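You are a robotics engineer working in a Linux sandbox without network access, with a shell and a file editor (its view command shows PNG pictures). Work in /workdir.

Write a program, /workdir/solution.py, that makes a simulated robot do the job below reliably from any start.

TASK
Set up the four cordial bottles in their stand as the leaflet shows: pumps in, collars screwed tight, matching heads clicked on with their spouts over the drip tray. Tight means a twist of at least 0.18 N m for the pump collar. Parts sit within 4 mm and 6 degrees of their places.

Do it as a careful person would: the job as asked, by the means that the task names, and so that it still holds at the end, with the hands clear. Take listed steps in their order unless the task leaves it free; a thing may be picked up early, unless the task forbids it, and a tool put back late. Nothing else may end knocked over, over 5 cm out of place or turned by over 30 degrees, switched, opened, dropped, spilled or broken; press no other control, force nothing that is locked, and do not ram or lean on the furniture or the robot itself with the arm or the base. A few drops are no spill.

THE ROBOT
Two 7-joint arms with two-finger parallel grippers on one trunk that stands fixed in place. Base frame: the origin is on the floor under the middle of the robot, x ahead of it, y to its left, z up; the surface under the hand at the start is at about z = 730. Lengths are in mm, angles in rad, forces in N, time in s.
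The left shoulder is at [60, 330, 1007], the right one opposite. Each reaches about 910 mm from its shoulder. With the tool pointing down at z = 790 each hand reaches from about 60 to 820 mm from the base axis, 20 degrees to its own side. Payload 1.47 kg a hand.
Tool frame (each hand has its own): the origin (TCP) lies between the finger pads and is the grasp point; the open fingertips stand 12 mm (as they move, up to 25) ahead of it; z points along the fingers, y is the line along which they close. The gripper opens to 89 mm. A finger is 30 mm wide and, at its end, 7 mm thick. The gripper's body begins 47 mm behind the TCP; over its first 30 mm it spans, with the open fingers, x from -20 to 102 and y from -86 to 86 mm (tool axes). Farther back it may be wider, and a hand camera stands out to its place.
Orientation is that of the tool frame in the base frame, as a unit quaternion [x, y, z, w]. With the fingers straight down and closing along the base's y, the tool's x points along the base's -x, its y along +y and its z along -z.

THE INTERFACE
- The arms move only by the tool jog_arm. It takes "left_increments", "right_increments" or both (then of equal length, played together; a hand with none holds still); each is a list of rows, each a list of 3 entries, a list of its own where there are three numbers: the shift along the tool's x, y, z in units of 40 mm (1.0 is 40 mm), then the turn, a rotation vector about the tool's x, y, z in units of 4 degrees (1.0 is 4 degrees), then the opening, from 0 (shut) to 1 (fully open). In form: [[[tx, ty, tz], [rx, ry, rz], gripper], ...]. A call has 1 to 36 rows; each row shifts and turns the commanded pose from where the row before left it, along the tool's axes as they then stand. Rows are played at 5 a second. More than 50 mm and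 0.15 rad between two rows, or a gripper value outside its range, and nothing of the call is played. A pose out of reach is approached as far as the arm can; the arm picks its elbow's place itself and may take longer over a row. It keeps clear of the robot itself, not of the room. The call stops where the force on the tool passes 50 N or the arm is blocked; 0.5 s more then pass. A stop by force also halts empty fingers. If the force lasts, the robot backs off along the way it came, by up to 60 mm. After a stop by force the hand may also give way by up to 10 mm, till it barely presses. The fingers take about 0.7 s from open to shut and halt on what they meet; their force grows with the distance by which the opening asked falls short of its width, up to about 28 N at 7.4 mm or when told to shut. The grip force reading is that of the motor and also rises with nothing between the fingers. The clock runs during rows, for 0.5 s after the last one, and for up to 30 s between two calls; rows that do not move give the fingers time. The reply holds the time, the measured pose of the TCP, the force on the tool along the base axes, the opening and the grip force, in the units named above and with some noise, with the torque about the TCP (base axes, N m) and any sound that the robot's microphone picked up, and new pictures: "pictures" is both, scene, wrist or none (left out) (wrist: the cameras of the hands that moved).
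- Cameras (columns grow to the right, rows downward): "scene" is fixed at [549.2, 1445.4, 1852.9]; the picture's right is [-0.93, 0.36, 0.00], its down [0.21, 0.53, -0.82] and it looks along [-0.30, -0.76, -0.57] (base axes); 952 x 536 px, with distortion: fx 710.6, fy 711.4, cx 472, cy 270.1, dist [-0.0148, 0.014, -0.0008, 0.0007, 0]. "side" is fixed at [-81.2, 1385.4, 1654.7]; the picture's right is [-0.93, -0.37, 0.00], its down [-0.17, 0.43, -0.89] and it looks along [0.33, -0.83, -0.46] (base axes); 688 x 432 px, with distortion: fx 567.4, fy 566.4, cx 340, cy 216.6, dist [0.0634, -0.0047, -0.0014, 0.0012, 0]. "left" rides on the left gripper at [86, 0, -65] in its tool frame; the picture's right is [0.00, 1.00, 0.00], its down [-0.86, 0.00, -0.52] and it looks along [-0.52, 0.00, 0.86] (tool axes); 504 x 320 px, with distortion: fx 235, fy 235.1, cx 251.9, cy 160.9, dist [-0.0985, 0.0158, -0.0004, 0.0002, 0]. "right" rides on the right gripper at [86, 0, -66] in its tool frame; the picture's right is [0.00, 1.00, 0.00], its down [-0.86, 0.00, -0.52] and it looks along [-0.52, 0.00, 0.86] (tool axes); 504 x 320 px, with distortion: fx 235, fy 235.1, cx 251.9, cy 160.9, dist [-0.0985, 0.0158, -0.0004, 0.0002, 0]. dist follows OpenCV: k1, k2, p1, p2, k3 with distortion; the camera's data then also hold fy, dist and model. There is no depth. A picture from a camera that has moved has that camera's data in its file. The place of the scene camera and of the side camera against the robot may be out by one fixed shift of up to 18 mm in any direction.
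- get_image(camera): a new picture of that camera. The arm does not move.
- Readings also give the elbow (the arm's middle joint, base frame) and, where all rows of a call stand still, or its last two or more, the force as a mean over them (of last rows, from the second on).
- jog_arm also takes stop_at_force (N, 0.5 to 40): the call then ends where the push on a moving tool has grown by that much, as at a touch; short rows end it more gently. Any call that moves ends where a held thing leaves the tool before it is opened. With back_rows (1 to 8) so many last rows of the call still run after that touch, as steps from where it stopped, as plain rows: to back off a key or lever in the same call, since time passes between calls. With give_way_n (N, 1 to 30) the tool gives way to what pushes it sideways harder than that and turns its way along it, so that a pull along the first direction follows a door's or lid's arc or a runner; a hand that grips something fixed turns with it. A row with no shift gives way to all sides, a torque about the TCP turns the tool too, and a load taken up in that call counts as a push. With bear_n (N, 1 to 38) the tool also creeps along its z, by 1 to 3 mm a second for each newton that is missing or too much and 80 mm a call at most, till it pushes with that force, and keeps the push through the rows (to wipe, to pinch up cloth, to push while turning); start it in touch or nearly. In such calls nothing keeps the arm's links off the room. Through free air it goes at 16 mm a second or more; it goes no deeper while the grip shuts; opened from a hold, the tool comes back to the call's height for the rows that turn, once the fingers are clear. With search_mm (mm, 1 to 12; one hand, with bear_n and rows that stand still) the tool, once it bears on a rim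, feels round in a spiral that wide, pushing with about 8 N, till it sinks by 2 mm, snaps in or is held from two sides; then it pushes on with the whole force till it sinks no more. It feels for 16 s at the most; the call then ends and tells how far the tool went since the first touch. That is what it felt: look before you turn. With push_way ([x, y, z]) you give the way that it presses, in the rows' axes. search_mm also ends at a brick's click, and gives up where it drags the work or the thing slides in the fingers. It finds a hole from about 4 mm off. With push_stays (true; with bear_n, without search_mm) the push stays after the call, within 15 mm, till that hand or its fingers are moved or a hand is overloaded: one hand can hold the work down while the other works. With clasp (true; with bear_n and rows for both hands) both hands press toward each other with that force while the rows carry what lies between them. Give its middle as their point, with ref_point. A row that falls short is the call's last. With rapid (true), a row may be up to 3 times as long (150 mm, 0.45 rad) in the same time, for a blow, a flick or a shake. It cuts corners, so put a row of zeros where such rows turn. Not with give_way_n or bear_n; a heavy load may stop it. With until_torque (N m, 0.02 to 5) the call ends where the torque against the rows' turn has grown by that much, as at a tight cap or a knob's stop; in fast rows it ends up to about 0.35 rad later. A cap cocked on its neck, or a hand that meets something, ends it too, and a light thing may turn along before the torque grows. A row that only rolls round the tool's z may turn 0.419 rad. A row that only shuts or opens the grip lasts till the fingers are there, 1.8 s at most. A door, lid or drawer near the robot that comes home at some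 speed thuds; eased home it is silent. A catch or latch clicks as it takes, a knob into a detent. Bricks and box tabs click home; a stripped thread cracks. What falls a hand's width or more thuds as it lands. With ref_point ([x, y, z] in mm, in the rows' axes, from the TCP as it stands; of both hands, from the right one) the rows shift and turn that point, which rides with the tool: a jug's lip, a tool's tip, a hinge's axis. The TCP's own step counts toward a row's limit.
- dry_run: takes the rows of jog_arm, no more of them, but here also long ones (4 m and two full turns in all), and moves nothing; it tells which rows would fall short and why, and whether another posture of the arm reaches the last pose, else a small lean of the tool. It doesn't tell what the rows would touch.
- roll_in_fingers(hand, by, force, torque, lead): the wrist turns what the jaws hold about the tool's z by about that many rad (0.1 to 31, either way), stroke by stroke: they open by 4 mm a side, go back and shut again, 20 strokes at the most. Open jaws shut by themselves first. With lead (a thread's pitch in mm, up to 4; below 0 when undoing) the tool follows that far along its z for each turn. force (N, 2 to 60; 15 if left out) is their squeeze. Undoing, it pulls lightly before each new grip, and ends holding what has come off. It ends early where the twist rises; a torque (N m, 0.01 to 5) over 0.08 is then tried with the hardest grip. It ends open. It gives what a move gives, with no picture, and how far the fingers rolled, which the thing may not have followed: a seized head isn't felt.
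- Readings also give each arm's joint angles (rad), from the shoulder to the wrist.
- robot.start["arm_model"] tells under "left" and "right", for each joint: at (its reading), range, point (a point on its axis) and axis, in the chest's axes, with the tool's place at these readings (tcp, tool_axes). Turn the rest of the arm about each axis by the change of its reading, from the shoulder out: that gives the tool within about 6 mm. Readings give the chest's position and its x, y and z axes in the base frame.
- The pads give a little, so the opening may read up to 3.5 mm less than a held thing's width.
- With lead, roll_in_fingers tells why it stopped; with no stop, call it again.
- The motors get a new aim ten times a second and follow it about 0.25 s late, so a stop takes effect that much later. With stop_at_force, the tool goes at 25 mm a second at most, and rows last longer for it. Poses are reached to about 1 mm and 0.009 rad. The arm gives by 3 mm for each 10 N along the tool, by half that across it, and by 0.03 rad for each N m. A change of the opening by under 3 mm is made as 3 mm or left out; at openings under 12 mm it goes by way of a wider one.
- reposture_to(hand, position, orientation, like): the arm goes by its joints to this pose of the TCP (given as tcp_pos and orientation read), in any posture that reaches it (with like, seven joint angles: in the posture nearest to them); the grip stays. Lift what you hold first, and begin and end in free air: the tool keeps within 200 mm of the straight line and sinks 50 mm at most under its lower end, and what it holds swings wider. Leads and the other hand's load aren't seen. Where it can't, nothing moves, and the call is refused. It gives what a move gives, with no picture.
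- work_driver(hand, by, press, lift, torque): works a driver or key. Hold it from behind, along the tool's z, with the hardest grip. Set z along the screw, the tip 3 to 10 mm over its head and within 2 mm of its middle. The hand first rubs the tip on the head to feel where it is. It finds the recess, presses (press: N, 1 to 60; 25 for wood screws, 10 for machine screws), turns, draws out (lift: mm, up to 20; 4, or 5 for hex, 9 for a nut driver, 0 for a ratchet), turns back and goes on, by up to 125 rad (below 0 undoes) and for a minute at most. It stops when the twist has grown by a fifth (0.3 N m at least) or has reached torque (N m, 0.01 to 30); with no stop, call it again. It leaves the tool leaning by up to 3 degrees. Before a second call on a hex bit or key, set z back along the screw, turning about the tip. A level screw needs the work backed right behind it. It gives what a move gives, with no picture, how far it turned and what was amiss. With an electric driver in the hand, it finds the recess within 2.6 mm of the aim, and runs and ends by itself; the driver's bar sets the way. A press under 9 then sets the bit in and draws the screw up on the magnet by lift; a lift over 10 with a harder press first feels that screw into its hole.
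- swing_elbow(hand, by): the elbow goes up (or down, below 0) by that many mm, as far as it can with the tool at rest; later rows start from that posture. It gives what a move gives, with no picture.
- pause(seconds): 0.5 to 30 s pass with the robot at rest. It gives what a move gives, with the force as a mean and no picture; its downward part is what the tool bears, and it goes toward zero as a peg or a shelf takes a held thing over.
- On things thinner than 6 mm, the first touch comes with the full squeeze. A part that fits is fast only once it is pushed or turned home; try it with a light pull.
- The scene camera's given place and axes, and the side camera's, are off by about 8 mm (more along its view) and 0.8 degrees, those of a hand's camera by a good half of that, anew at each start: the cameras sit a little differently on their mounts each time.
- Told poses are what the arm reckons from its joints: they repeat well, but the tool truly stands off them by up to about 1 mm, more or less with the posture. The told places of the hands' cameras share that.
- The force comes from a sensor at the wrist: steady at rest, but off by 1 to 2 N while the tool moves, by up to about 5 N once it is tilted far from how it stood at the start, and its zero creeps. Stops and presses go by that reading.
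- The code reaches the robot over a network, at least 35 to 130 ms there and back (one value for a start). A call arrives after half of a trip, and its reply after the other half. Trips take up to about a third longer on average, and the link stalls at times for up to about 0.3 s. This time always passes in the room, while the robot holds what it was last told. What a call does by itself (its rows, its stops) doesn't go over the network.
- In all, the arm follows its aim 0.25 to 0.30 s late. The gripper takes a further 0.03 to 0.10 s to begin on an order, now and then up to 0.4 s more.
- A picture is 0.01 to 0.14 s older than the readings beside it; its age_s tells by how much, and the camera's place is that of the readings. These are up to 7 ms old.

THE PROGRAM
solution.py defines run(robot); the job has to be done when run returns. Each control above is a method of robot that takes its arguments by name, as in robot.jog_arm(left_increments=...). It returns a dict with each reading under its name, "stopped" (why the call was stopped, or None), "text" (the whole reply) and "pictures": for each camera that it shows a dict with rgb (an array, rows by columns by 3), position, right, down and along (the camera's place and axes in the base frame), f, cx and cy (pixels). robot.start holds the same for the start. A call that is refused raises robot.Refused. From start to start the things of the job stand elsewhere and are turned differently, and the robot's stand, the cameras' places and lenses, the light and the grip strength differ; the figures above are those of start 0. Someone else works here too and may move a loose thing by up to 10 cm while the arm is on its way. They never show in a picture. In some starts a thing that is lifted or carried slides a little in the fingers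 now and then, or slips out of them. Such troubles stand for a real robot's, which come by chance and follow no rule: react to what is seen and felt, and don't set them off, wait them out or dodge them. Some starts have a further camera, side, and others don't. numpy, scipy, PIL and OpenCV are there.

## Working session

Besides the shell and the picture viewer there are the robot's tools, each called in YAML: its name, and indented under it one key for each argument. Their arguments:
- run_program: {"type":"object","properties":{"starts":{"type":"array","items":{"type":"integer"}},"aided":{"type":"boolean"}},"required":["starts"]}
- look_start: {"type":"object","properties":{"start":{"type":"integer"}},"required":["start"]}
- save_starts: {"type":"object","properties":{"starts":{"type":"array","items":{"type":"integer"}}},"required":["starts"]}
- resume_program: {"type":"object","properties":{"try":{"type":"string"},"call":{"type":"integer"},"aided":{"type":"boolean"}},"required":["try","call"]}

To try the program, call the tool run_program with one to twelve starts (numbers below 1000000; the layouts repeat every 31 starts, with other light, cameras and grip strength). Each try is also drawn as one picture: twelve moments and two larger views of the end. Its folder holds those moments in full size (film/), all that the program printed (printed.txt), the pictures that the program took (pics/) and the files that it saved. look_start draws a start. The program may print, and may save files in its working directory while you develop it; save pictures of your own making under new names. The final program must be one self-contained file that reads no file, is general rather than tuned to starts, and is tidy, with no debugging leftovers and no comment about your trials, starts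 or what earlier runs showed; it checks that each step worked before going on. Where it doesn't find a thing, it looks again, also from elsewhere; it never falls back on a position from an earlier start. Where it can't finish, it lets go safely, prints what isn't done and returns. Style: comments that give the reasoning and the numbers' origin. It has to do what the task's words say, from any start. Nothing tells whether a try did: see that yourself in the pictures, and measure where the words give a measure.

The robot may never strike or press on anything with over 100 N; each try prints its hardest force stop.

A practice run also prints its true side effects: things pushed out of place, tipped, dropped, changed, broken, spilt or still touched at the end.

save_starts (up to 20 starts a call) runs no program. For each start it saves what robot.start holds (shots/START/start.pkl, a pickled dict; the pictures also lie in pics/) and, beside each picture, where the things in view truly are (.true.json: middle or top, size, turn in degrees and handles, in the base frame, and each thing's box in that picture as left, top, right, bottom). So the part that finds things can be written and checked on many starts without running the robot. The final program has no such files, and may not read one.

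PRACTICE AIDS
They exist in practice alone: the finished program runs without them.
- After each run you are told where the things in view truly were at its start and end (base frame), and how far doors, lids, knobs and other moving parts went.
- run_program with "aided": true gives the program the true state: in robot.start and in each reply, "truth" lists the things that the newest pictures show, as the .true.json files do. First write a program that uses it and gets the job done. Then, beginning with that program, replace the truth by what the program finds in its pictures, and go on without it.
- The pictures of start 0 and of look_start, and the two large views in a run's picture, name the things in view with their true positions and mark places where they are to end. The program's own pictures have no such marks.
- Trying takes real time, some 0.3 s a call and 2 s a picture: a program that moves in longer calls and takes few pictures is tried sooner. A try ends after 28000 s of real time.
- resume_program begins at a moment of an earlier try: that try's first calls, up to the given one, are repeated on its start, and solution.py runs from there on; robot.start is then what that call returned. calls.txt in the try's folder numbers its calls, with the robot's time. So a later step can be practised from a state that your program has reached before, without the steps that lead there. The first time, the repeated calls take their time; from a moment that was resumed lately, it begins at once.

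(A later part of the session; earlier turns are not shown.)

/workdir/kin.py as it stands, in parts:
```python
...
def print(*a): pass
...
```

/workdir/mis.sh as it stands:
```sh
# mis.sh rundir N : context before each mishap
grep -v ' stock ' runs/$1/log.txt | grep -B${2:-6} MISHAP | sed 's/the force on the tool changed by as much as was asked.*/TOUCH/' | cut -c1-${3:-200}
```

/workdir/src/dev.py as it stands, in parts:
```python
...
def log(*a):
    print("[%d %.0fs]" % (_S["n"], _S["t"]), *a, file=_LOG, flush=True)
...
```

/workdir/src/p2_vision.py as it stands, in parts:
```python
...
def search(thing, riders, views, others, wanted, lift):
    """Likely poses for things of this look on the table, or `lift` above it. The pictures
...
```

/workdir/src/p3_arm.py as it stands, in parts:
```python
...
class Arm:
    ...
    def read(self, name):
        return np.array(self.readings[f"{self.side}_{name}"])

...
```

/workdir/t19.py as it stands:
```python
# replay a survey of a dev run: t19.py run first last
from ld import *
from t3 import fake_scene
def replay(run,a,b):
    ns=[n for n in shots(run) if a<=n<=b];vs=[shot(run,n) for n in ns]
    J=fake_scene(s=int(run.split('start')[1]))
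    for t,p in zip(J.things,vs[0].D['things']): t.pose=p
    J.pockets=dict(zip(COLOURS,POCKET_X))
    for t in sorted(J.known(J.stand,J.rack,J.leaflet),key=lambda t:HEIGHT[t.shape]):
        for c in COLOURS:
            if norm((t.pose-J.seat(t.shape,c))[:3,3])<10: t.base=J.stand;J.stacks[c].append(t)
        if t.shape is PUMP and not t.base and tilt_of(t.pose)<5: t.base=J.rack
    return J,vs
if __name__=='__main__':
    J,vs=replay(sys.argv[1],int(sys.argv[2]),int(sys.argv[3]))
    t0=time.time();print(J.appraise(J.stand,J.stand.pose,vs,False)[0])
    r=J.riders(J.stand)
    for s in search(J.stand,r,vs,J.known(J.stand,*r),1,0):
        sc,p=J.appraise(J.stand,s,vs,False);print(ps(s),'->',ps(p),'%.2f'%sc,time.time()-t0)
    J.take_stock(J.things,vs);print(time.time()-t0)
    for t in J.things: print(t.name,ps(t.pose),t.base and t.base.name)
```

run_program:
  starts: [238,234,226,231,227,246,220,239,224,221,218,219]
  aided: true

```text
start 238: the program ran to its end; ended at 1535 s after 727 calls; force stops 0; side effects: none; picture: runs/024_start238/film.png
truly, at the start (base frame, mm): bottle stand middle [641.0, 38.0, 758.0], turned -93.0 degrees; cordial bottle middle [494.0, 126.0, 756.0], turned -106.0 degrees; pump middle [750.0, -187.0, 825.0], turned -90.0 degrees; cordial bottle middle [538.0, 398.0, 807.0], turned 165.0 degrees; pump middle [750.0, -249.0, 825.0], turned -90.0 degrees; cordial bottle middle [583.0, 270.0, 807.0], turned -178.0 degrees; pump middle [750.0, -311.0, 825.0], turned -90.0 degrees; cordial bottle middle [639.0, 359.0, 807.0], turned -151.0 degrees; pump middle [750.0, -373.0, 825.0], turned -90.0 degrees; pump collar middle [653.0, -158.0, 745.0], turned 22.0 degrees; pump head middle [489.0, -226.0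, 748.0], turned -99.0 degrees; pump collar middle [674.0, -298.0, 745.0], turned -153.0 degrees; pump head middle [534.0, -394.0, 748.0], turned 44.0 degrees; pump collar middle [477.0, -164.0, 743.0], turned 138.0 degrees; pump head middle [667.0, -231.0, 748.0], turned 65.0 degrees; pump collar middle [629.0, -402.0, 745.0], turned 106.0 degrees
truly, at the end (base frame, mm): bottle stand middle [636.0, 55.0, 758.0], turned -93.0 degrees; cordial bottle middle [668.0, 159.0, 817.0], turned 85.0 degrees; pump middle [664.0, 89.0, 847.0], turned -75.0 degrees; cordial bottle middle [665.0, 89.0, 817.0], turned 176.0 degrees; pump middle [661.0, 19.0, 847.0], turned -75.0 degrees; cordial bottle middle [661.0, 19.0, 817.0], turned 86.0 degrees; pump middle [657.0, -51.0, 847.0], turned -75.0 degrees; cordial bottle middle [658.0, -51.0, 817.0], turned -4.0 degrees; pump middle [668.0, 158.0, 847.0], turned -35.0 degrees; pump collar middle [665.0, 89.0, 883.0], turned 44.0 degrees; pump head middle [645.0, 159.0, 929.0], turned -92.0 degrees; pump collar middle [658.0, -51.0, 883.0], turned 2.0 degrees; pump head middle [642.0, 90.0, 929.0], turned -93.0 degrees; pump collar middle [668.0, 159.0, 883.0], turned -77.0 degrees; pump head middle [639.0, 20.0, 929.0], turned -93.0 degrees; pump collar middle [661.0, 19.0, 883.0], turned 126.0 degrees
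Looking round again: the teal bottle is not where it was.
Looking round again: the yellow bottle has slipped out of the fingers.
Looking round again: the yellow bottle has slipped out of the fingers.

start 234: the program ran to its end; ended at 817 s after 334 calls; force stops 0; side effects: pb bottle yellow on the floor; picture: runs/024_start234/film.png
truly, at the start (base frame, mm): bottle stand middle [640.0, 75.0, 758.0], turned -174.0 degrees; cordial bottle middle [664.0, 421.0, 807.0], turned -43.0 degrees; pump middle [752.0, -119.0, 825.0], turned -95.0 degrees; cordial bottle middle [592.0, 503.0, 807.0], turned -11.0 degrees; pump middle [747.0, -180.0, 825.0], turned -95.0 degrees; cordial bottle middle [653.0, 315.0, 807.0], turned -35.0 degrees; pump middle [741.0, -242.0, 825.0], turned -95.0 degrees; cordial bottle middle [507.0, 330.0, 807.0], turned 13.0 degrees; pump middle [735.0, -304.0, 825.0], turned -95.0 degrees; pump collar middle [694.0, -232.0, 745.0], turned -111.0 degrees; pump head middle [550.0, -160.0, 748.0], turned -95.0 degrees; pump collar middle [682.0, -145.0, 745.0], turned 111.0 degrees; pump head middle [505.0, -302.0, 748.0], turned 96.0 degrees; pump collar middle [594.0, -217.0, 745.0], turned -93.0 degrees; pump head middle [510.0, -94.0, 748.0], turned 168.0 degrees; pump collar middle [599.0, -291.0, 745.0], turned 96.0 degrees
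truly, at the end (base frame, mm): bottle stand middle [602.0, 90.0, 758.0], turned -154.0 degrees; cordial bottle middle [709.0, 111.0, 817.0], turned -64.0 degrees; pump middle [752.0, -119.0, 825.0], turned -95.0 degrees; cordial bottle middle [646.0, 81.0, 817.0], turned 26.0 degrees; pump middle [747.0, -180.0, 825.0], turned -95.0 degrees; cordial bottle middle [582.0, 51.0, 817.0], turned -154.0 degrees; pump middle [741.0, -242.0, 825.0], turned -95.0 degrees; cordial bottle middle [723.0, 687.0, 26.0], turned -150.0 degrees; pump middle [735.0, -304.0, 825.0], turned -95.0 degrees; pump collar middle [694.0, -232.0, 745.0], turned -111.0 degrees; pump head middle [550.0, -160.0, 748.0], turned -95.0 degrees; pump collar middle [682.0, -145.0, 745.0], turned 111.0 degrees; pump head middle [505.0, -302.0, 748.0], turned 96.0 degrees; pump collar middle [594.0, -217.0, 745.0], turned -93.0 degrees; pump head middle [510.0, -94.0, 748.0], turned 168.0 degrees; pump collar middle [599.0, -291.0, 745.0], turned 96.0 degrees
Looking round again: the green bottle has slipped out of the fingers.
Looking round again: the yellow bottle has slipped out of the fingers.
Looking round again: no yellow bottle is to be seen.
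Looking round again: no yellow bottle is to be seen.
Looking round again: no yellow bottle is to be seen.
Looking round again: no yellow bottle is to be seen.
Not done at the yellow bottle: the bottle is not in place.
Not done at the teal bottle: the pump is not in place.
Not done at the red bottle: the pump is not in place.
Not done at the green bottle: the pump is not in place.
Not done at the yellow bottle: the pump is not in place.
Not done at the teal bottle: the collar is not in place.
Not done at the teal bottle: the collar is not tight.
Not done at the red bottle: the collar is not in place.
Not done at the red bottle: the collar is not tight.
Not done at the green bottle: the collar is not in place.
Not done at the green bottle: the collar is not tight.
Not done at the yellow bottle: the collar is not in place.
Not done at the yellow bottle: the collar is not tight.
Not done at the teal bottle: the head is not in place.
Not done at the teal bottle: the head is not clicked on.
Not done at the red bottle: the head is not in place.
Not done at the red bottle: the head is not clicked on.
Not done at the green bottle: the head is not in place.
Not done at the green bottle: the head is not clicked on.
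Not done at the yellow bottle: the head is not in place.
Not done at the yellow bottle: the head is not clicked on.

start 226: the program ran to its end; ended at 1225 s after 611 calls; force stops 0; side effects: none; picture: runs/024_start226/film.png
truly, at the start (base frame, mm): bottle stand middle [524.0, 28.0, 758.0], turned -87.0 degrees; cordial bottle middle [500.0, 349.0, 807.0], turned 122.0 degrees; pump middle [600.0, -187.0, 825.0], turned -90.0 degrees; cordial bottle middle [381.0, 365.0, 807.0], turned -60.0 degrees; pump middle [600.0, -249.0, 825.0], turned -90.0 degrees; cordial bottle middle [395.0, 127.0, 756.0], turned -82.0 degrees; pump middle [600.0, -311.0, 825.0], turned -90.0 degrees; cordial bottle middle [484.0, 264.0, 807.0], turned 146.0 degrees; pump middle [600.0, -373.0, 825.0], turned -90.0 degrees; pump collar middle [415.0, -364.0, 745.0], turned -103.0 degrees; pump head middle [379.0, -222.0, 748.0], turned -172.0 degrees; pump collar middle [507.0, -171.0, 745.0], turned -150.0 degrees; pump head middle [554.0, -362.0, 748.0], turned 174.0 degrees; pump collar middle [336.0, -364.0, 744.0], turned -123.0 degrees; pump head middle [393.0, -134.0, 748.0], turned -136.0 degrees; pump collar middle [452.0, -425.0, 744.0], turned -166.0 degrees
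truly, at the end (base frame, mm): bottle stand middle [524.0, 28.0, 758.0], turned -87.0 degrees; cordial bottle middle [547.0, 135.0, 817.0], turned 91.0 degrees; pump middle [551.0, 64.0, 847.0], turned -66.0 degrees; cordial bottle middle [550.0, 65.0, 817.0], turned -180.0 degrees; pump middle [546.0, 134.0, 847.0], turned -48.0 degrees; cordial bottle middle [553.0, -5.0, 817.0], turned -89.0 degrees; pump middle [558.0, -75.0, 847.0], turned -68.0 degrees; cordial bottle middle [557.0, -75.0, 817.0], turned 91.0 degrees; pump middle [553.0, -5.0, 847.0], turned -50.0 degrees; pump collar middle [547.0, 135.0, 883.0], turned -106.0 degrees; pump head middle [524.0, 133.0, 929.0], turned -87.0 degrees; pump collar middle [550.0, 65.0, 883.0], turned -49.0 degrees; pump head middle [528.0, 63.0, 929.0], turned -87.0 degrees; pump collar middle [557.0, -75.0, 883.0], turned -23.0 degrees; pump head middle [530.0, -6.0, 929.0], turned -87.0 degrees; pump collar middle [553.0, -5.0, 883.0], turned -78.0 degrees
Looking round again: the yellow head is not where it was.

start 231: the program ran to its end; ended at 1227 s after 582 calls; force stops 0; side effects: none; picture: runs/024_start231/film.png
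truly, at the start (base frame, mm): bottle stand middle [478.0, 28.0, 758.0], turned 15.0 degrees; cordial bottle middle [519.0, 300.0, 807.0], turned -168.0 degrees; pump middle [600.0, -187.0, 825.0], turned -90.0 degrees; cordial bottle middle [446.0, 442.0, 807.0], turned 10.0 degrees; pump middle [600.0, -249.0, 825.0], turned -90.0 degrees; cordial bottle middle [425.0, 149.0, 756.0], turned 57.0 degrees; pump middle [600.0, -311.0, 825.0], turned -90.0 degrees; cordial bottle middle [366.0, 384.0, 807.0], turned 20.0 degrees; pump middle [600.0, -373.0, 825.0], turned -90.0 degrees; pump collar middle [500.0, -178.0, 745.0], turned -90.0 degrees; pump head middle [402.0, -247.0, 748.0], turned -90.0 degrees; pump collar middle [332.0, -186.0, 743.0], turned 53.0 degrees; pump head middle [373.0, -413.0, 748.0], turned 5.0 degrees; pump collar middle [399.0, -120.0, 739.0], turned -100.0 degrees; pump head middle [548.0, -254.0, 748.0], turned -172.0 degrees; pump collar middle [500.0, -382.0, 745.0], turned -90.0 degrees
truly, at the end (base frame, mm): bottle stand middle [479.0, 28.0, 758.0], turned 15.0 degrees; cordial bottle middle [370.0, 28.0, 817.0], turned -167.0 degrees; pump middle [506.0, 64.0, 847.0], turned -69.0 degrees; cordial bottle middle [438.0, 46.0, 817.0], turned 13.0 degrees; pump middle [574.0, 83.0, 847.0], turned -69.0 degrees; cordial bottle middle [506.0, 64.0, 817.0], turned 13.0 degrees; pump middle [371.0, 27.0, 847.0], turned -46.0 degrees; cordial bottle middle [573.0, 82.0, 817.0], turned 13.0 degrees; pump middle [438.0, 46.0, 847.0], turned -26.0 degrees; pump collar middle [573.0, 82.0, 883.0], turned -68.0 degrees; pump head middle [377.0, 5.0, 929.0], turned 15.0 degrees; pump collar middle [438.0, 46.0, 883.0], turned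 -178.0 degrees; pump head middle [444.0, 24.0, 929.0], turned 15.0 degrees; pump collar middle [370.0, 28.0, 883.0], turned -92.0 degrees; pump head middle [512.0, 42.0, 929.0], turned 15.0 degrees; pump collar middle [506.0, 64.0, 883.0], turned -7.0 degrees
Looking round again: the stand is not where it was.

start 227: the program ran to its end; ended at 1419 s after 698 calls; force stops 0; side effects: none; picture: runs/024_start227/film.png
truly, at the start (base frame, mm): bottle stand middle [642.0, 35.0, 758.0], turned -84.0 degrees; cordial bottle middle [449.0, 439.0, 807.0], turned -7.0 degrees; pump middle [700.0, -187.0, 825.0], turned -90.0 degrees; cordial bottle middle [529.0, 432.0, 807.0], turned -130.0 degrees; pump middle [700.0, -249.0, 825.0], turned -90.0 degrees; cordial bottle middle [614.0, 272.0, 807.0], turned -89.0 degrees; pump middle [700.0, -311.0, 825.0], turned -90.0 degrees; cordial bottle middle [455.0, 305.0, 807.0], turned -157.0 degrees; pump middle [700.0, -373.0, 825.0], turned -90.0 degrees; pump collar middle [754.0, -318.0, 743.0], turned 64.0 degrees; pump head middle [499.0, -265.0, 748.0], turned 141.0 degrees; pump collar middle [656.0, -188.0, 745.0], turned 92.0 degrees; pump head middle [441.0, -413.0, 748.0], turned -96.0 degrees; pump collar middle [627.0, -354.0, 745.0], turned -169.0 degrees; pump head middle [424.0, -204.0, 742.0], turned -9.0 degrees; pump collar middle [584.0, -426.0, 744.0], turned 177.0 degrees
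truly, at the end (base frame, mm): bottle stand middle [630.0, 50.0, 758.0], turned -84.0 degrees; cordial bottle middle [646.0, 157.0, 817.0], turned 5.0 degrees; pump middle [647.0, 157.0, 847.0], turned -67.0 degrees; cordial bottle middle [654.0, 88.0, 817.0], turned 94.0 degrees; pump middle [654.0, 87.0, 847.0], turned -58.0 degrees; cordial bottle middle [661.0, 18.0, 817.0], turned -175.0 degrees; pump middle [668.0, -52.0, 847.0], turned -87.0 degrees; cordial bottle middle [668.0, -52.0, 817.0], turned 94.0 degrees; pump middle [661.0, 19.0, 847.0], turned -47.0 degrees; pump collar middle [668.0, -52.0, 883.0], turned 77.0 degrees; pump head middle [624.0, 155.0, 929.0], turned -84.0 degrees; pump collar middle [661.0, 18.0, 883.0], turned 91.0 degrees; pump head middle [631.0, 85.0, 929.0], turned -84.0 degrees; pump collar middle [646.0, 157.0, 883.0], turned -109.0 degrees; pump head middle [638.0, 16.0, 929.0], turned -84.0 degrees; pump collar middle [654.0, 88.0, 883.0], turned -78.0 degrees

start 246: the program ran to its end; ended at 1479 s after 704 calls; force stops 0; side effects: none; picture: runs/024_start246/film.png
truly, at the start (base frame, mm): bottle stand middle [645.0, 91.0, 758.0], turned -91.0 degrees; cordial bottle middle [625.0, 335.0, 807.0], turned -47.0 degrees; pump middle [700.0, -137.0, 825.0], turned -90.0 degrees; cordial bottle middle [565.0, 435.0, 807.0], turned 30.0 degrees; pump middle [700.0, -199.0, 825.0], turned -90.0 degrees; cordial bottle middle [450.0, 433.0, 807.0], turned -88.0 degrees; pump middle [700.0, -261.0, 825.0], turned -90.0 degrees; cordial bottle middle [491.0, 309.0, 807.0], turned -25.0 degrees; pump middle [700.0, -323.0, 825.0], turned -90.0 degrees; pump collar middle [488.0, -133.0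, 745.0], turned -151.0 degrees; pump head middle [497.0, -48.0, 742.0], turned -145.0 degrees; pump collar middle [749.0, -231.0, 743.0], turned 9.0 degrees; pump head middle [549.0, -362.0, 748.0], turned 74.0 degrees; pump collar middle [637.0, -306.0, 745.0], turned 34.0 degrees; pump head middle [435.0, -91.0, 742.0], turned -4.0 degrees; pump collar middle [637.0, -374.0, 744.0], turned -99.0 degrees
truly, at the end (base frame, mm): bottle stand middle [628.0, 101.0, 758.0], turned -92.0 degrees; cordial bottle middle [659.0, 205.0, 817.0], turned -93.0 degrees; pump middle [659.0, 205.0, 847.0], turned -74.0 degrees; cordial bottle middle [657.0, 135.0, 817.0], turned -93.0 degrees; pump middle [657.0, 135.0, 847.0], turned -65.0 degrees; cordial bottle middle [655.0, 65.0, 817.0], turned 177.0 degrees; pump middle [655.0, 65.0, 847.0], turned -69.0 degrees; cordial bottle middle [653.0, -5.0, 817.0], turned -93.0 degrees; pump middle [653.0, -4.0, 847.0], turned -74.0 degrees; pump collar middle [659.0, 205.0, 883.0], turned -128.0 degrees; pump head middle [636.0, 206.0, 929.0], turned -92.0 degrees; pump collar middle [653.0, -5.0, 883.0], turned 11.0 degrees; pump head middle [634.0, 136.0, 929.0], turned -92.0 degrees; pump collar middle [657.0, 135.0, 883.0], turned 25.0 degrees; pump head middle [632.0, 66.0, 929.0], turned -91.0 degrees; pump collar middle [655.0, 65.0, 883.0], turned -31.0 degrees

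start 220: the program ran to its end; ended at 1318 s after 634 calls; force stops 0; side effects: none; picture: runs/024_start220/film.png
truly, at the start (base frame, mm): bottle stand middle [620.0, -19.0, 758.0], turned -94.0 degrees; cordial bottle middle [645.0, 342.0, 807.0], turned -93.0 degrees; pump middle [700.0, -237.0, 825.0], turned -90.0 degrees; cordial bottle middle [437.0, 314.0, 807.0], turned 59.0 degrees; pump middle [700.0, -299.0, 825.0], turned -90.0 degrees; cordial bottle middle [566.0, 209.0, 807.0], turned -128.0 degrees; pump middle [700.0, -361.0, 825.0], turned -90.0 degrees; cordial bottle middle [470.0, 224.0, 807.0], turned -120.0 degrees; pump middle [700.0, -423.0, 825.0], turned -90.0 degrees; pump collar middle [559.0, -218.0, 745.0], turned -90.0 degrees; pump head middle [648.0, -254.0, 748.0], turned 157.0 degrees; pump collar middle [454.0, -363.0, 745.0], turned -129.0 degrees; pump head middle [422.0, -511.0, 742.0], turned 65.0 degrees; pump collar middle [446.0, -180.0, 743.0], turned -125.0 degrees; pump head middle [533.0, -431.0, 748.0], turned -46.0 degrees; pump collar middle [732.0, -483.0, 743.0], turned -175.0 degrees
truly, at the end (base frame, mm): bottle stand middle [620.0, -19.0, 758.0], turned -94.0 degrees; cordial bottle middle [654.0, 84.0, 817.0], turned -95.0 degrees; pump middle [650.0, 15.0, 847.0], turned -66.0 degrees; cordial bottle middle [650.0, 14.0, 817.0], turned -5.0 degrees; pump middle [641.0, -125.0, 847.0], turned -71.0 degrees; cordial bottle middle [645.0, -55.0, 817.0], turned -95.0 degrees; pump middle [645.0, -56.0, 847.0], turned -55.0 degrees; cordial bottle middle [641.0, -125.0, 817.0], turned -95.0 degrees; pump middle [655.0, 84.0, 847.0], turned -59.0 degrees; pump collar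 middle [654.0, 84.0, 883.0], turned -70.0 degrees; pump head middle [632.0, 86.0, 929.0], turned -94.0 degrees; pump collar middle [650.0, 14.0, 883.0], turned -109.0 degrees; pump head middle [627.0, 16.0, 929.0], turned -94.0 degrees; pump collar middle [645.0, -55.0, 883.0], turned 165.0 degrees; pump head middle [623.0, -55.0, 930.0], turned -94.0 degrees; pump collar middle [641.0, -125.0, 883.0], turned 149.0 degrees

start 239: the program ran to its end; ended at 1642 s after 778 calls; force stops 0; side effects: none; picture: runs/024_start239/film.png
truly, at the start (base frame, mm): bottle stand middle [567.0, 121.0, 758.0], turned -170.0 degrees; cordial bottle middle [638.0, 406.0, 807.0], turned -117.0 degrees; pump middle [700.0, -137.0, 825.0], turned -90.0 degrees; cordial bottle middle [459.0, 471.0, 807.0], turned 29.0 degrees; pump middle [700.0, -199.0, 825.0], turned -90.0 degrees; cordial bottle middle [554.0, 289.0, 807.0], turned -70.0 degrees; pump middle [700.0, -261.0, 825.0], turned -90.0 degrees; cordial bottle middle [464.0, 343.0, 807.0], turned -107.0 degrees; pump middle [700.0, -323.0, 825.0], turned -90.0 degrees; pump collar middle [652.0, -131.0, 745.0], turned 167.0 degrees; pump head middle [502.0, -197.0, 748.0], turned -90.0 degrees; pump collar middle [585.0, -191.0, 745.0], turned 103.0 degrees; pump head middle [559.0, -396.0, 742.0], turned -60.0 degrees; pump collar middle [600.0, -264.0, 745.0], turned -90.0 degrees; pump head middle [548.0, -120.0, 748.0], turned -152.0 degrees; pump collar middle [433.0, -324.0, 744.0], turned -3.0 degrees
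truly, at the end (base frame, mm): bottle stand middle [567.0, 121.0, 758.0], turned -170.0 degrees; cordial bottle middle [675.0, 113.0, 817.0], turned -81.0 degrees; pump middle [469.0, 74.0, 847.0], turned -53.0 degrees; cordial bottle middle [606.0, 100.0, 817.0], turned 9.0 degrees; pump middle [676.0, 113.0, 847.0], turned -70.0 degrees; cordial bottle middle [537.0, 87.0, 817.0], turned -81.0 degrees; pump middle [607.0, 99.0, 847.0], turned -61.0 degrees; cordial bottle middle [469.0, 75.0, 817.0], turned -81.0 degrees; pump middle [538.0, 87.0, 847.0], turned -55.0 degrees; pump collar middle [469.0, 75.0, 883.0], turned 155.0 degrees; pump head middle [672.0, 135.0, 929.0], turned -170.0 degrees; pump collar middle [675.0, 113.0, 883.0], turned 112.0 degrees; pump head middle [603.0, 121.0, 929.0], turned -170.0 degrees; pump collar middle [606.0, 100.0, 883.0], turned -18.0 degrees; pump head middle [534.0, 109.0, 929.0], turned -170.0 degrees; pump collar middle [537.0, 87.0, 883.0], turned 106.0 degrees
Looking round again: the collar has slipped out of the fingers.
Looking round again: the collar is not where it was.
Looking round again: the fingers did not close on the collar.

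start 224: the program ran to its end; ended at 1280 s after 596 calls; force stops 0; side effects: none; picture: runs/024_start224/film.png
truly, at the start (base frame, mm): bottle stand middle [586.0, 208.0, 758.0], turned 173.0 degrees; cordial bottle middle [629.0, 555.0, 807.0], turned -116.0 degrees; pump middle [688.0, -90.0, 825.0], turned -90.0 degrees; cordial bottle middle [425.0, 378.0, 805.0], turned 149.0 degrees; pump middle [689.0, -152.0, 825.0], turned -90.0 degrees; cordial bottle middle [614.0, 430.0, 807.0], turned -58.0 degrees; pump middle [689.0, -214.0, 825.0], turned -90.0 degrees; cordial bottle middle [482.0, 483.0, 807.0], turned -98.0 degrees; pump middle [689.0, -276.0, 825.0], turned -90.0 degrees; pump collar middle [497.0, -165.0, 745.0], turned 32.0 degrees; pump head middle [473.0, -12.0, 742.0], turned -95.0 degrees; pump collar middle [616.0, -158.0, 745.0], turned 101.0 degrees; pump head middle [519.0, -321.0, 743.0], turned -124.0 degrees; pump collar middle [637.0, -88.0, 745.0], turned 81.0 degrees; pump head middle [457.0, -85.0, 748.0], turned 47.0 degrees; pump collar middle [441.0, -281.0, 745.0], turned 73.0 degrees
truly, at the end (base frame, mm): bottle stand middle [587.0, 208.0, 758.0], turned 173.0 degrees; cordial bottle middle [687.0, 167.0, 817.0], turned 171.0 degrees; pump middle [687.0, 166.0, 847.0], turned -90.0 degrees; cordial bottle middle [618.0, 176.0, 817.0], turned 171.0 degrees; pump middle [479.0, 194.0, 847.0], turned -52.0 degrees; cordial bottle middle [549.0, 185.0, 817.0], turned -99.0 degrees; pump middle [618.0, 176.0, 847.0], turned -45.0 degrees; cordial bottle middle [479.0, 194.0, 817.0], turned -99.0 degrees; pump middle [549.0, 185.0, 847.0], turned -44.0 degrees; pump collar middle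 [687.0, 167.0, 883.0], turned 63.0 degrees; pump head middle [690.0, 189.0, 929.0], turned 173.0 degrees; pump collar middle [549.0, 185.0, 883.0], turned -123.0 degrees; pump head middle [621.0, 199.0, 929.0], turned 172.0 degrees; pump collar middle [479.0, 194.0, 883.0], turned -127.0 degrees; pump head middle [552.0, 207.0, 929.0], turned 172.0 degrees; pump collar middle [618.0, 176.0, 883.0], turned 104.0 degrees
Looking round again: the red head is not where it was.

start 221: the program ran to its end; ended at 1135 s after 553 calls; force stops 0; side effects: none; picture: runs/024_start221/film.png
truly, at the start (base frame, mm): bottle stand middle [597.0, 137.0, 758.0], turned -86.0 degrees; cordial bottle middle [589.0, 485.0, 807.0], turned 179.0 degrees; pump middle [689.0, -89.0, 825.0], turned -92.0 degrees; cordial bottle middle [497.0, 478.0, 807.0], turned -48.0 degrees; pump middle [686.0, -151.0, 825.0], turned -92.0 degrees; cordial bottle middle [621.0, 341.0, 807.0], turned 121.0 degrees; pump middle [683.0, -213.0, 825.0], turned -92.0 degrees; cordial bottle middle [483.0, 381.0, 807.0], turned 87.0 degrees; pump middle [681.0, -275.0, 825.0], turned -92.0 degrees; pump collar middle [600.0, -91.0, 745.0], turned 86.0 degrees; pump head middle [428.0, -122.0, 748.0], turned -101.0 degrees; pump collar middle [571.0, -155.0, 745.0], turned -126.0 degrees; pump head middle [492.0, -303.0, 752.0], turned -176.0 degrees; pump collar middle [571.0, -241.0, 745.0], turned 26.0 degrees; pump head middle [471.0, -51.0, 748.0], turned -166.0 degrees; pump collar middle [585.0, -330.0, 743.0], turned 23.0 degrees
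truly, at the end (base frame, mm): bottle stand middle [597.0, 137.0, 758.0], turned -86.0 degrees; cordial bottle middle [618.0, 244.0, 817.0], turned -178.0 degrees; pump middle [618.0, 244.0, 847.0], turned -69.0 degrees; cordial bottle middle [622.0, 174.0, 817.0], turned -178.0 degrees; pump middle [630.0, 34.0, 847.0], turned -74.0 degrees; cordial bottle middle [627.0, 104.0, 817.0], turned 2.0 degrees; pump middle [627.0, 104.0, 847.0], turned -67.0 degrees; cordial bottle middle [631.0, 34.0, 817.0], turned 2.0 degrees; pump middle [622.0, 174.0, 847.0], turned -66.0 degrees; pump collar middle [622.0, 174.0, 883.0], turned -156.0 degrees; pump head middle [595.0, 243.0, 929.0], turned -87.0 degrees; pump collar middle [618.0, 243.0, 883.0], turned -98.0 degrees; pump head middle [599.0, 172.0, 929.0], turned -86.0 degrees; pump collar middle [627.0, 104.0, 883.0], turned 39.0 degrees; pump head middle [604.0, 103.0, 929.0], turned -87.0 degrees; pump collar middle [631.0, 34.0, 883.0], turned 141.0 degrees

start 218: the program ran to its end; ended at 1205 s after 581 calls; force stops 0; side effects: none; picture: runs/024_start218/film.png
truly, at the start (base frame, mm): bottle stand middle [563.0, -51.0, 758.0], turned -16.0 degrees; cordial bottle middle [629.0, 335.0, 807.0], turned -74.0 degrees; pump middle [700.0, -237.0, 825.0], turned -90.0 degrees; cordial bottle middle [501.0, 324.0, 807.0], turned 83.0 degrees; pump middle [700.0, -299.0, 825.0], turned -90.0 degrees; cordial bottle middle [531.0, 193.0, 807.0], turned 143.0 degrees; pump middle [700.0, -361.0, 825.0], turned -90.0 degrees; cordial bottle middle [443.0, 222.0, 807.0], turned 64.0 degrees; pump middle [700.0, -423.0, 825.0], turned -90.0 degrees; pump collar middle [628.0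, -210.0, 745.0], turned -70.0 degrees; pump head middle [502.0, -297.0, 748.0], turned -90.0 degrees; pump collar middle [571.0, -348.0, 745.0], turned -83.0 degrees; pump head middle [482.0, -483.0, 748.0], turned -2.0 degrees; pump collar middle [426.0, -292.0, 743.0], turned 86.0 degrees; pump head middle [601.0, -283.0, 748.0], turned -73.0 degrees; pump collar middle [675.0, -480.0, 743.0], turned 77.0 degrees
truly, at the end (base frame, mm): bottle stand middle [563.0, -51.0, 758.0], turned -16.0 degrees; cordial bottle middle [470.0, 4.0, 817.0], turned -107.0 degrees; pump middle [671.0, -52.0, 847.0], turned -66.0 degrees; cordial bottle middle [537.0, -15.0, 817.0], turned 72.0 degrees; pump middle [470.0, 4.0, 847.0], turned -58.0 degrees; cordial bottle middle [604.0, -34.0, 817.0], turned 163.0 degrees; pump middle [537.0, -14.0, 847.0], turned -60.0 degrees; cordial bottle middle [672.0, -53.0, 817.0], turned -18.0 degrees; pump middle [604.0, -34.0, 847.0], turned -69.0 degrees; pump collar middle [604.0, -34.0, 883.0], turned -91.0 degrees; pump head middle [464.0, -18.0, 929.0], turned -16.0 degrees; pump collar middle [672.0, -53.0, 883.0], turned -31.0 degrees; pump head middle [531.0, -36.0, 929.0], turned -16.0 degrees; pump collar middle [537.0, -15.0, 883.0], turned -160.0 degrees; pump head middle [598.0, -55.0, 929.0], turned -16.0 degrees; pump collar middle [470.0, 4.0, 883.0], turned -140.0 degrees
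Looking round again: the green head is not where it was.

start 219: the program ran to its end; ended at 1142 s after 550 calls; force stops 0; side effects: none; picture: runs/024_start219/film.png
truly, at the start (base frame, mm): bottle stand middle [529.0, 97.0, 758.0], turned -177.0 degrees; cordial bottle middle [601.0, 491.0, 807.0], turned -90.0 degrees; pump middle [650.0, -87.0, 825.0], turned -90.0 degrees; cordial bottle middle [397.0, 314.0, 807.0], turned -144.0 degrees; pump middle [650.0, -149.0, 825.0], turned -90.0 degrees; cordial bottle middle [579.0, 400.0, 807.0], turned -171.0 degrees; pump middle [650.0, -211.0, 825.0], turned -90.0 degrees; cordial bottle middle [481.0, 436.0, 807.0], turned 30.0 degrees; pump middle [650.0, -273.0, 825.0], turned -90.0 degrees; pump collar middle [438.0, -13.0, 739.0], turned 95.0 degrees; pump head middle [475.0, -149.0, 748.0], turned -136.0 degrees; pump collar middle [605.0, -112.0, 745.0], turned -93.0 degrees; pump head middle [491.0, -305.0, 748.0], turned 81.0 degrees; pump collar middle [569.0, -45.0, 745.0], turned -41.0 degrees; pump head middle [378.0, -34.0, 742.0], turned -8.0 degrees; pump collar middle [591.0, -323.0, 745.0], turned 1.0 degrees
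truly, at the end (base frame, mm): bottle stand middle [529.0, 97.0, 758.0], turned -177.0 degrees; cordial bottle middle [636.0, 75.0, 817.0], turned -89.0 degrees; pump middle [426.0, 64.0, 847.0], turned -79.0 degrees; cordial bottle middle [566.0, 72.0, 817.0], turned -179.0 degrees; pump middle [496.0, 67.0, 847.0], turned -60.0 degrees; cordial bottle middle [496.0, 68.0, 817.0], turned -179.0 degrees; pump middle [636.0, 75.0, 847.0], turned -46.0 degrees; cordial bottle middle [426.0, 64.0, 817.0], turned 1.0 degrees; pump middle [565.0, 71.0, 847.0], turned -59.0 degrees; pump collar middle [426.0, 64.0, 883.0], turned 106.0 degrees; pump head middle [635.0, 97.0, 929.0], turned -177.0 degrees; pump collar middle [496.0, 68.0, 883.0], turned -35.0 degrees; pump head middle [564.0, 94.0, 929.0], turned -177.0 degrees; pump collar middle [636.0, 75.0, 883.0], turned 2.0 degrees; pump head middle [495.0, 90.0, 929.0], turned -177.0 degrees; pump collar middle [566.0, 72.0, 883.0], turned 118.0 degrees
```

```bash
cd /workdir && for r in 024_start234 024_start238; do echo == $r; grep -n -B9 "MISHAP the .* slipped" runs/$r/log.txt | cut -c1-210; done; tail -5 runs/024_start234/calls.txt
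```

```text
== 024_start234
156-[98 212s]      . l jog_  (592.0 502.8 870.1 y168.7 t0.3) w 68.0 F [ 0.1  0.2 -0.4] T [-0.02  0.01 -0.01] 
157-[98 212s]   refit#12 green bottle (592.5 502.8 736.0 y-10.5 t0.0) d [-0.1 -0.1 -0. ] agr 0.47 ERR [ 0.5 -0.2 -0. ] tilt 0
158-[99 214s]      . l jog_ {'stop_at_force': 6} (592.7 503.1 841.1 y169.3 t0.3) w 68.0 F [-0.2  0.5 -0.5] T [-0.07 -0.04  0.  ] 
159-[100 216s]      . l jog_  (592.5 502.7 841.5 y169.3 t0.2) w 52.0 F [ 0.   0.6 -0.1] T [-0.04 -0.02  0.  ] 
160-[101 217s]      . l jog_  (592.1 502.5 906.0 y169.3 t0.3) w 52.0 F [ 0.2  0.4 -1. ] T [-0.06  0.02 -0.01] 
161-[102 218s]      . l jog_  (592.3 502.4 906.2 y169.3 t0.2) w 52.0 F [ 0.1  0.4 -1. ] T [-0.05  0.   -0.01] 
162-[102 218s]   hold#13 green bottle change [-0.1 -0.1 0.6 | -0.0 -0.0 0.2] vs nominal [-0.0 -0.1 1.0 | -0.0 -0.0 0.2] agr 0.43 ERR [ 0.3 -0.7  0.3] tilt 0
163-[102 218s] PLACE left cost 0.3 grasp 0.0 foot 0 tool (645.4 80.6 850.9 y-154.2 t0.0) way [0. 0. 1.]
164-[103 220s]      . l repo  (592.2 502.5 1036.0 y169.3 t0.3) w 52.0 F [ 0.   0.5 -1.2] T [-0.06 -0.02  0.01] 
165:[103 220s] MISHAP the green bottle has slipped out of the fingers
--
255-[157 325s]      . l jog_  (507.5 330.3 870.4 y-167.9 t0.3) w 68.0 F [-0.5  0.2 -0.2] T [-0.02 -0.08  0.  ] 
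256-[157 325s]   refit#25 yellow bottle (507.9 330.4 736.0 y101.8 t0.0) d [-0.2 -0.1 -0. ] agr 0.53 ERR [ 0.9  0.4 -0. ] tilt 0
257-[158 327s]      . l jog_ {'stop_at_force': 6} (507.9 330.4 841.3 y-168.4 t0.3) w 68.0 F [-0.5  0.3 -0.3] T [-0.04 -0.07 -0.01] 
258-[159 329s]      . l jog_  (507.8 330.4 841.5 y-168.4 t0.3) w 52.4 F [-0.4  0.2 -0.3] T [-0.05 -0.07  0.  ] 
259-[160 330s]      . l jog_  (508.1 329.8 906.7 y-168.4 t0.2) w 52.4 F [-0.4  0.5 -0.6] T [-0.09 -0.06  0.  ] 
260-[161 331s]      . l jog_  (508.2 329.7 906.5 y-168.4 t0.2) w 52.4 F [-0.6  0.3 -0.7] T [-0.03 -0.09  0.01] 
261-[161 331s]   hold#26 yellow bottle change [0.6 -0.1 0.0 | -0.0 -0.0 1.0] vs nominal [0.5 -0.1 0.4 | -0.0 -0.1 1.0] agr 0.52 ERR [-0.5 -0.3  0. ] tilt 0
262-[161 331s] PLACE left cost 0.3 grasp 0.0 foot 0 tool (519.9 19.5 851.5 y-155.3 t0.1) way [0. 0. 1.]
263-[162 333s]      . l repo  (507.9 329.9 1037.3 y-168.4 t0.1) w 52.4 F [-0.5  0.  -0.9] T [ 0.01 -0.09 -0.01] 
264:[162 333s] MISHAP the yellow bottle has slipped out of the fingers
== 024_start238
243-[150 322s]      . l repo  (636.7 358.4 969.3 y-151.1 t15.3) w 68.0 F [ 0.4 -0.1 -0.6] T [0.   0.03 0.02] 
244-[151 323s]      . l repo  (637.7 358.3 909.8 y-151.3 t15.3) w 68.0 F [ 0.4 -0.2 -0.9] T [0.   0.02 0.02] 
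245-[152 324s]      . l jog_  (637.7 358.1 910.1 y-151.4 t15.2) w 68.0 F [ 0.2 -0.4 -0.4] T [0.02 0.   0.03] 
246-[152 324s]   refit#21 yellow bottle (639.3 359.3 736.0 y29.9 t0.0) d [ 0.5 -0.   0. ] agr 0.49 ERR [0.3 0.3 0. ] tilt 0
247-[153 327s]      . l jog_ {'stop_at_force': 6} (637.5 358.5 872.2 y-150.3 t14.7) w 68.0 F [ 0.6 -0.4 -0.5] T [0.03 0.05 0.04] 
248-[154 328s]      . l jog_  (637.6 358.5 872.5 y-150.3 t14.7) w 68.0 F [ 0.7  0.  -0.5] T [-0.03  0.07  0.02] 
249-[154 328s]   refit#22 yellow bottle (639.2 359.3 736.0 y30.1 t0.0) d [-0.1 -0.   0. ] agr 0.48 ERR [0.2 0.3 0. ] tilt 0
250-[155 331s]      . l jog_ {'stop_at_force': 6} (637.7 359.4 845.7 y-150.0 t15.1) w 68.0 F [ 0.6  0.2 -0.5] T [-0.05  0.06  0.01] 
251-[156 332s]      . l jog_  (637.8 359.3 845.4 y-149.9 t15.1) w 52.1 F [ 0.5  0.1 -0.5] T [-0.03  0.02  0.01] 
252:[156 332s] MISHAP the yellow bottle has slipped out of the fingers
--
348-[215 450s]      . l jog_  (637.2 358.5 873.4 y-149.3 t15.1) w 68.0 F [ 0.3 -0.4 -0.6] T [0.03 0.01 0.04] 
349-[215 450s]   refit#35 yellow bottle (638.5 359.3 736.0 y30.9 t0.0) d [-0.1  0.2  0. ] agr 0.47 ERR [0.5 0.3 0. ] tilt 0
350-[216 452s]      . l jog_ {'stop_at_force': 6} (636.7 358.8 844.2 y-149.0 t15.3) w 68.0 F [ 0.3 -0.4 -0.8] T [0.03 0.   0.04] 
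351-[217 454s]      . l jog_  (636.7 358.8 844.5 y-149.0 t15.3) w 52.1 F [ 0.3 -0.5 -0.5] T [0.03 0.   0.04] 
352-[218 455s]      . l jog_  (637.4 357.9 909.5 y-149.0 t15.0) w 52.1 F [ 0.7 -0.5 -1.1] T [0.03 0.07 0.05] 
353-[219 456s]      . l jog_  (637.6 358.1 910.0 y-149.0 t15.2) w 52.1 F [ 0.5 -0.5 -1.3] T [0.04 0.04 0.04] 
354-[219 456s]   hold#36 yellow bottle change [-0.0 0.0 0.0 | -0.0 -0.0 -0.3] vs nominal [-0.2 0.0 0.4 | 0.0 -0.3 -0.3] agr 0.29 ERR [-0.1  0.2 -0.5] tilt 0
355-[219 456s] PLACE left cost 0.4 grasp 3.0 foot 0 tool (657.8 -48.6 854.5 y87.6 t15.3) way [0. 0. 1.]
356-[220 458s]      . l repo  (637.8 358.0 1080.2 y-149.1 t15.1) w 52.1 F [ 0.1 -0.4 -1.2] T [ 0.02 -0.02  0.03] 
357:[220 458s] MISHAP the yellow bottle has slipped out of the fingers
330 808.3 s reposture_to
331 809.1 s jog_arm
332 811.9 s reposture_to
333 812.7 s jog_arm
334 816.5 s reposture_to
```

View /workdir/runs/024_start234/film.png

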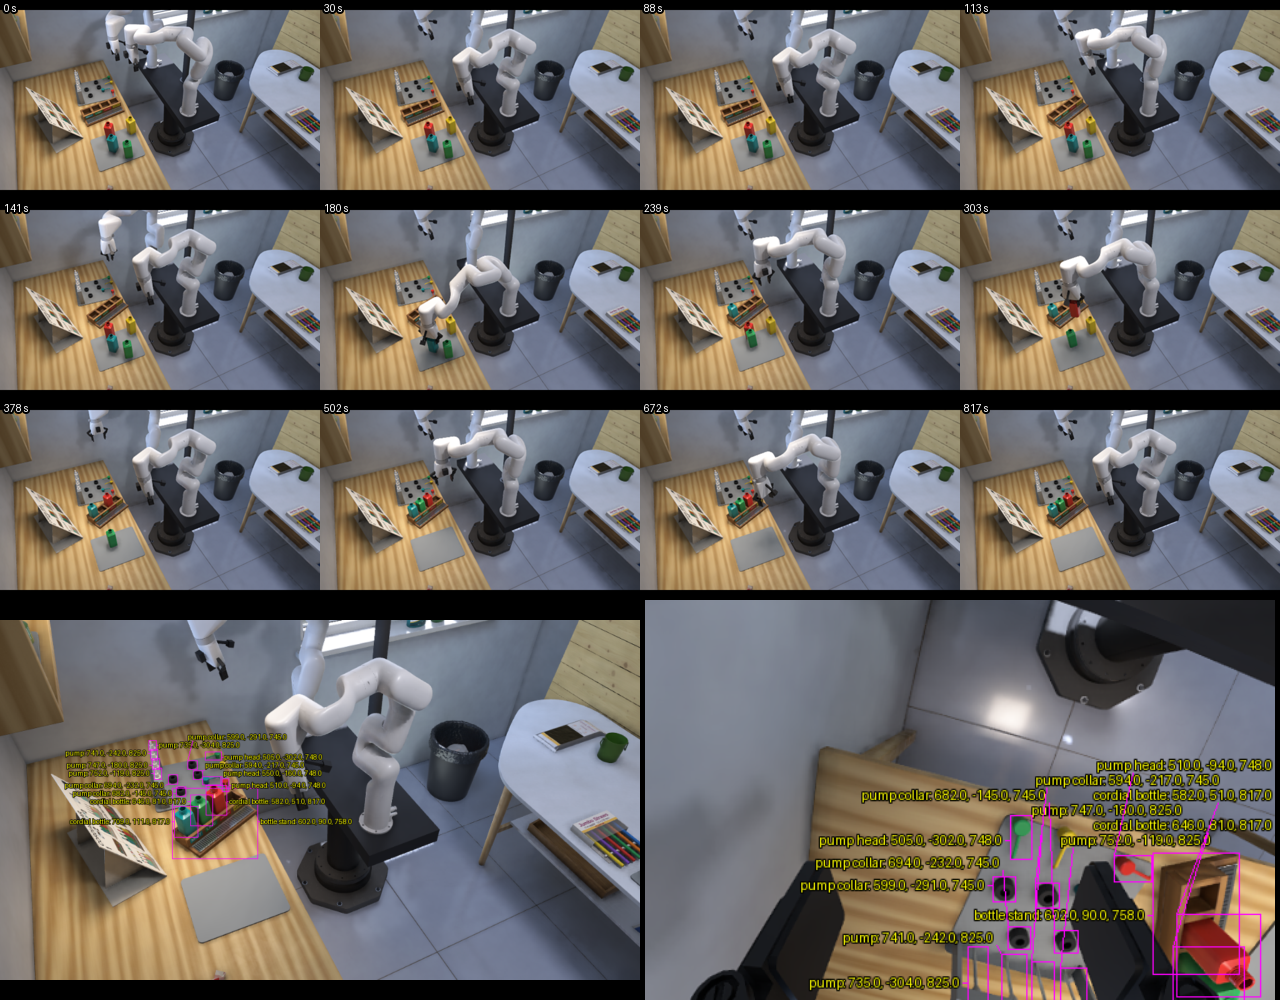

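```bash
cd /workdir && cat t31.py | head -30; cat t32.py; cat > slp.py <<'E'
# natural slip-outs: where from, where found
import re,glob,sys
for f in sorted(sum((glob.glob('runs/%s/log.txt'%g) for g in sys.argv[1:]),[])):
    L=open(f).read().split('\n')
    for i,l in enumerate(L):
        m=re.search(r'MISHAP the (.*) has slipped',l)
        if not m: continue
        j=max(k for k in range(i) if 'TAKE' in L[k])
        mv=[re.search(r'\. (\w \w{4}).*?\((\S+) (\S+) (\S+) ',x).groups() for x in L[j:i] if ']      .' in x]
        src=[x for x in L[j:i] if 'refit#' in x and m[1] in x][-1]
        aft=[x for x in L[i:i+140] if 'stock '+m[1] in x][:1 if ' ' in m[1] else 4]
        print(f[5:-8],m[1],'from',re.search(r'\((.*?)\)',src)[1],'| last',[(a[2:],b[:-2],c[:-2],d[:-2]) for a,b,c,d in mv[-1:]],'| then',[re.search(r'\((.*?)\)|None',x)[0] for x in aft])
E
python3 slp.py '01[4-9]_*' '020_*' '023_*' '024_*' | cut -c1-330; bash mis.sh 024_start231 8 200
```

```text
# stand: close agreement when true, and when it has been moved
from t19 import *
import re
rng=np.random.default_rng(0)
for run in sum([sorted(glob.glob('runs/'+a)) for a in sys.argv[1:]],[]):
    run=run[5:];R=[(int(m[1]),float(m[2])) for l in open('runs/%s/log.txt'%run) if (m:=re.match(r'\[(\d+).*refit#\d+ stand .*agr ([\d.]+)',l))]
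    out=[]
    for n,a in R[:3]+R[10:11]:
        J,vs=replay(run,n,n);s=J.stand;p0=s.pose;g=[s]+J.riders(s);o=J.known()
        t=(matched(g,vs,o),matched(g,vs,o,True),J.appraise(s,p0,vs,True)[0]);N=[]
        for d in [(70,0),(-35,0),(0,30),rng.uniform(-70,70,2),rng.uniform(-70,70,2)]:
            J.move(s,p0@shift(*d));sc,p=J.appraise(s,s.pose,vs,True);N.append(sc if norm((p-s.pose)[:3,3])<8 else 0)
        out.append('%.2f/%.2f/%.2f N%s'%(*t,np.round(N,2)))
    print(run[4:],' '.join(out),flush=True)
# replay carries: heights along the route from the lift to the look at the seat
from t19 import *
import re,collections
def put(a,pose,w):
    a.readings[a.side+'_tcp_pos']=pose[:3,3];a.readings[a.side+'_orientation']=Rotation.from_matrix(pose[:3,:3]).as_quat();a.readings[a.side+'_gripper_width']=w
    a.readings[a.side+'_joint angles']=a.solve([pose])[0][0]
S=collections.defaultdict(list)
for run in sum([sorted(glob.glob('runs/'+a)) for a in sys.argv[2:]],[]):
    run=run[5:];L=[l for l in open('runs/%s/log.txt'%run) if ']      .' not in l]
    for i,l in enumerate(L):
        if 'PLACE' in l and 'hold#' in L[i-1] and 'hold#' in L[i+1]:
            a,b=[int(re.match(r'\[(\d+)',x)[1]) for x in (L[i-1],L[i+1])]
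            J,vs=replay(run,a,a);v=vs[0];arm=J.arms[v.D['side']=='right'];o=J.other_arm(arm)
            put(arm,v.D['pose'],v.D['w']);put(o,tool_at(*LOOKOUTS[o.side][-1]),89);arm.load=J.things[v.D['load']];arm.load.base=None;arm.hold=inv(arm.pose)@arm.load.pose
            T=shot(run,b).D['pose'];t0=time.time();p=J.route(arm,T,False) or J.route(arm,T,True);dt=time.time()-t0
            if not p: print('NO ROUTE',run,a);continue
            q=np.vstack([np.linspace(x,y,12) for x,y in zip(p,p[1:])]);P=apply(arm.forward(q)[0]@arm.hold,arm.load.shape.points);m=P.mean(1);z=P[...,2].min(1)-MAT
            d=norm(np.diff(m,axis=0));k=arm.load.name.split()[-1];S[k].append((len(p)-1,d.sum(),d@z[1:]/d.sum(),z.max(),z[-1],dt))
            if sys.argv[1]=='v': print(run,a,k,[(*np.int32(m[j,:2]).tolist(),int(z[j])) for j in [0]+list(range(11,len(q),12))])
for k in S: print(k,len(S[k]),'swings,len,meanh,maxh,endh,cpu',np.mean(S[k],0).round(1),np.max(S[k],0).round(1))
019_start96 pump from 699.6 -423.1 744.0 y89.9 t0.0 | last [('jog_', '696', '-422', '900')] | then ['(699.6 -330.3 736.0 y89.9 t0.0)', '(651.8 84.7 766.0 y-153.5 t0.0)', '(699.8 -361.4 744.0 y89.9 t0.0)', '(699.5 -423.3 744.0 y89.9 t0.0)']
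020_start135 red head from 476.1 -86.4 736.0 y-84.1 t0.0 | last [('jog_', '476', '-85', '770')] | then ['(490.2 -86.2 736.0 y-84.2 t0.0)']
020_start148 collar from 500.3 -309.1 736.0 y-0.0 t0.0 | last [('jog_', '495', '-304', '767')] | then ['(405.1 22.4 874.0 y-175.0 t0.0)', '(469.9 -279.9 736.0 y-0.0 t0.0)', '(474.7 28.7 874.0 y-175.0 t0.0)', '(544.4 34.9 874.0 y-175.0 t0.0)']
023_start200 pump from 599.3 -186.4 744.0 y90.0 t0.0 | last [('jog_', '598', '-186', '897')] | then ['(600.2 -279.8 736.0 y89.9 t0.0)', '(600.3 -186.8 744.0 y89.9 t0.0)', '(600.4 -372.9 744.0 y89.9 t0.0)', '(600.7 -310.7 744.0 y89.9 t0.0)']
023_start200 teal head from 424.6 -245.0 736.0 y-89.9 t0.0 | last [('repo', '424', '-244', '965')] | then ['(458.4 -12.4 778.4 y-68.4 t180.0)']
023_start203 red bottle from 653.5 315.0 736.0 y55.3 t0.0 | last [('jog_', '653', '314', '906')] | then ['(654.8 221.0 755.5 y-78.5 t90.0)']
023_start203 red bottle from 657.4 220.2 755.5 y-78.7 t90.0 | last [('jog_', '573', '52', '960')] | then ['(718.7 -26.7 755.5 y129.9 t90.0)']
024_start234 green bottle from 592.5 502.8 736.0 y-10.5 t0.0 | last [('repo', '592', '502', '1036')] | then ['(658.4 379.5 736.0 y92.0 t0.0)']
024_start234 yellow bottle from 507.9 330.4 736.0 y101.8 t0.0 | last [('repo', '507', '329', '1037')] | then ['None']
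024_start238 yellow bottle from 639.2 359.3 736.0 y30.1 t0.0 | last [('jog_', '637', '359', '845')] | then ['(638.0 359.3 736.0 y30.9 t0.0)']
024_start238 yellow bottle from 638.5 359.3 736.0 y30.9 t0.0 | last [('repo', '637', '358', '1080')] | then ['(600.9 234.7 761.5 y-86.1 t90.0)']
024_start239 collar from 599.6 -263.2 736.0 y0.0 t0.0 | last [('repo', '597', '-264', '962')] | then ['(650.9 -132.1 736.0 y0.0 t0.0)', '(674.6 112.0 874.0 y-169.6 t0.0)', '(540.4 7.7 734.0 y-0.6 t13.1)', '(434.7 -324.0 734.5 y-0.3 t14.8)']
[65 149s]      . l repo  (503.6 113.9 988.1 y-149.7 t29.0) w 52.5 F [-0.3 -0.3 -0.8] T [ 0.05 -0.07  0.01] 
[66 150s]      . l repo  (513.1 116.2 1003.4 y-157.1 t54.3) w 52.5 F [-0.4 -0.2 -0.7] T [ 0.02 -0.04  0.  ] 
[67 152s]      . l repo  (500.1 61.8 1022.3 y-164.7 t75.2) w 52.2 F [-0.4 -0.2 -0.8] T [ 0.01 -0.03  0.03] 
[68 153s]      . l repo  (500.4 62.7 892.3 y-164.6 t75.2) w 52.2 F [ 0.  -0.2 -0.9] T [ 0.   -0.04  0.04] 
[69 154s]      . l jog_  (500.6 63.0 881.1 y-164.2 t75.2) w 52.2 F [-0.2 -0.3 -0.8] T [ 0.01 -0.04  0.05] 
[70 154s]      . l jog_  (500.6 63.2 881.3 y-164.2 t75.2) w 52.2 F [ 0.  -0.1 -0.8] T [ 0.01 -0.02  0.03] 
[70 154s]   hold#14 red bottle change [0.0 0.0 -0.0 | -0.0 -0.0 0.2] vs nominal [1.2 0.1 0.2 | 0.0 -0.0 -0.3] agr 0.41 ERR [-0.6 -0.5 -1. ] tilt 0
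[70 154s]   refit#15 stand (478.9 28.3 730.0 y15.3 t0.0) d [-0. -0.  0.] agr 0.54 ERR [ 0.9  0.3 -0. ] tilt 0
[70 154s] MISHAP the stand is not where it was
```

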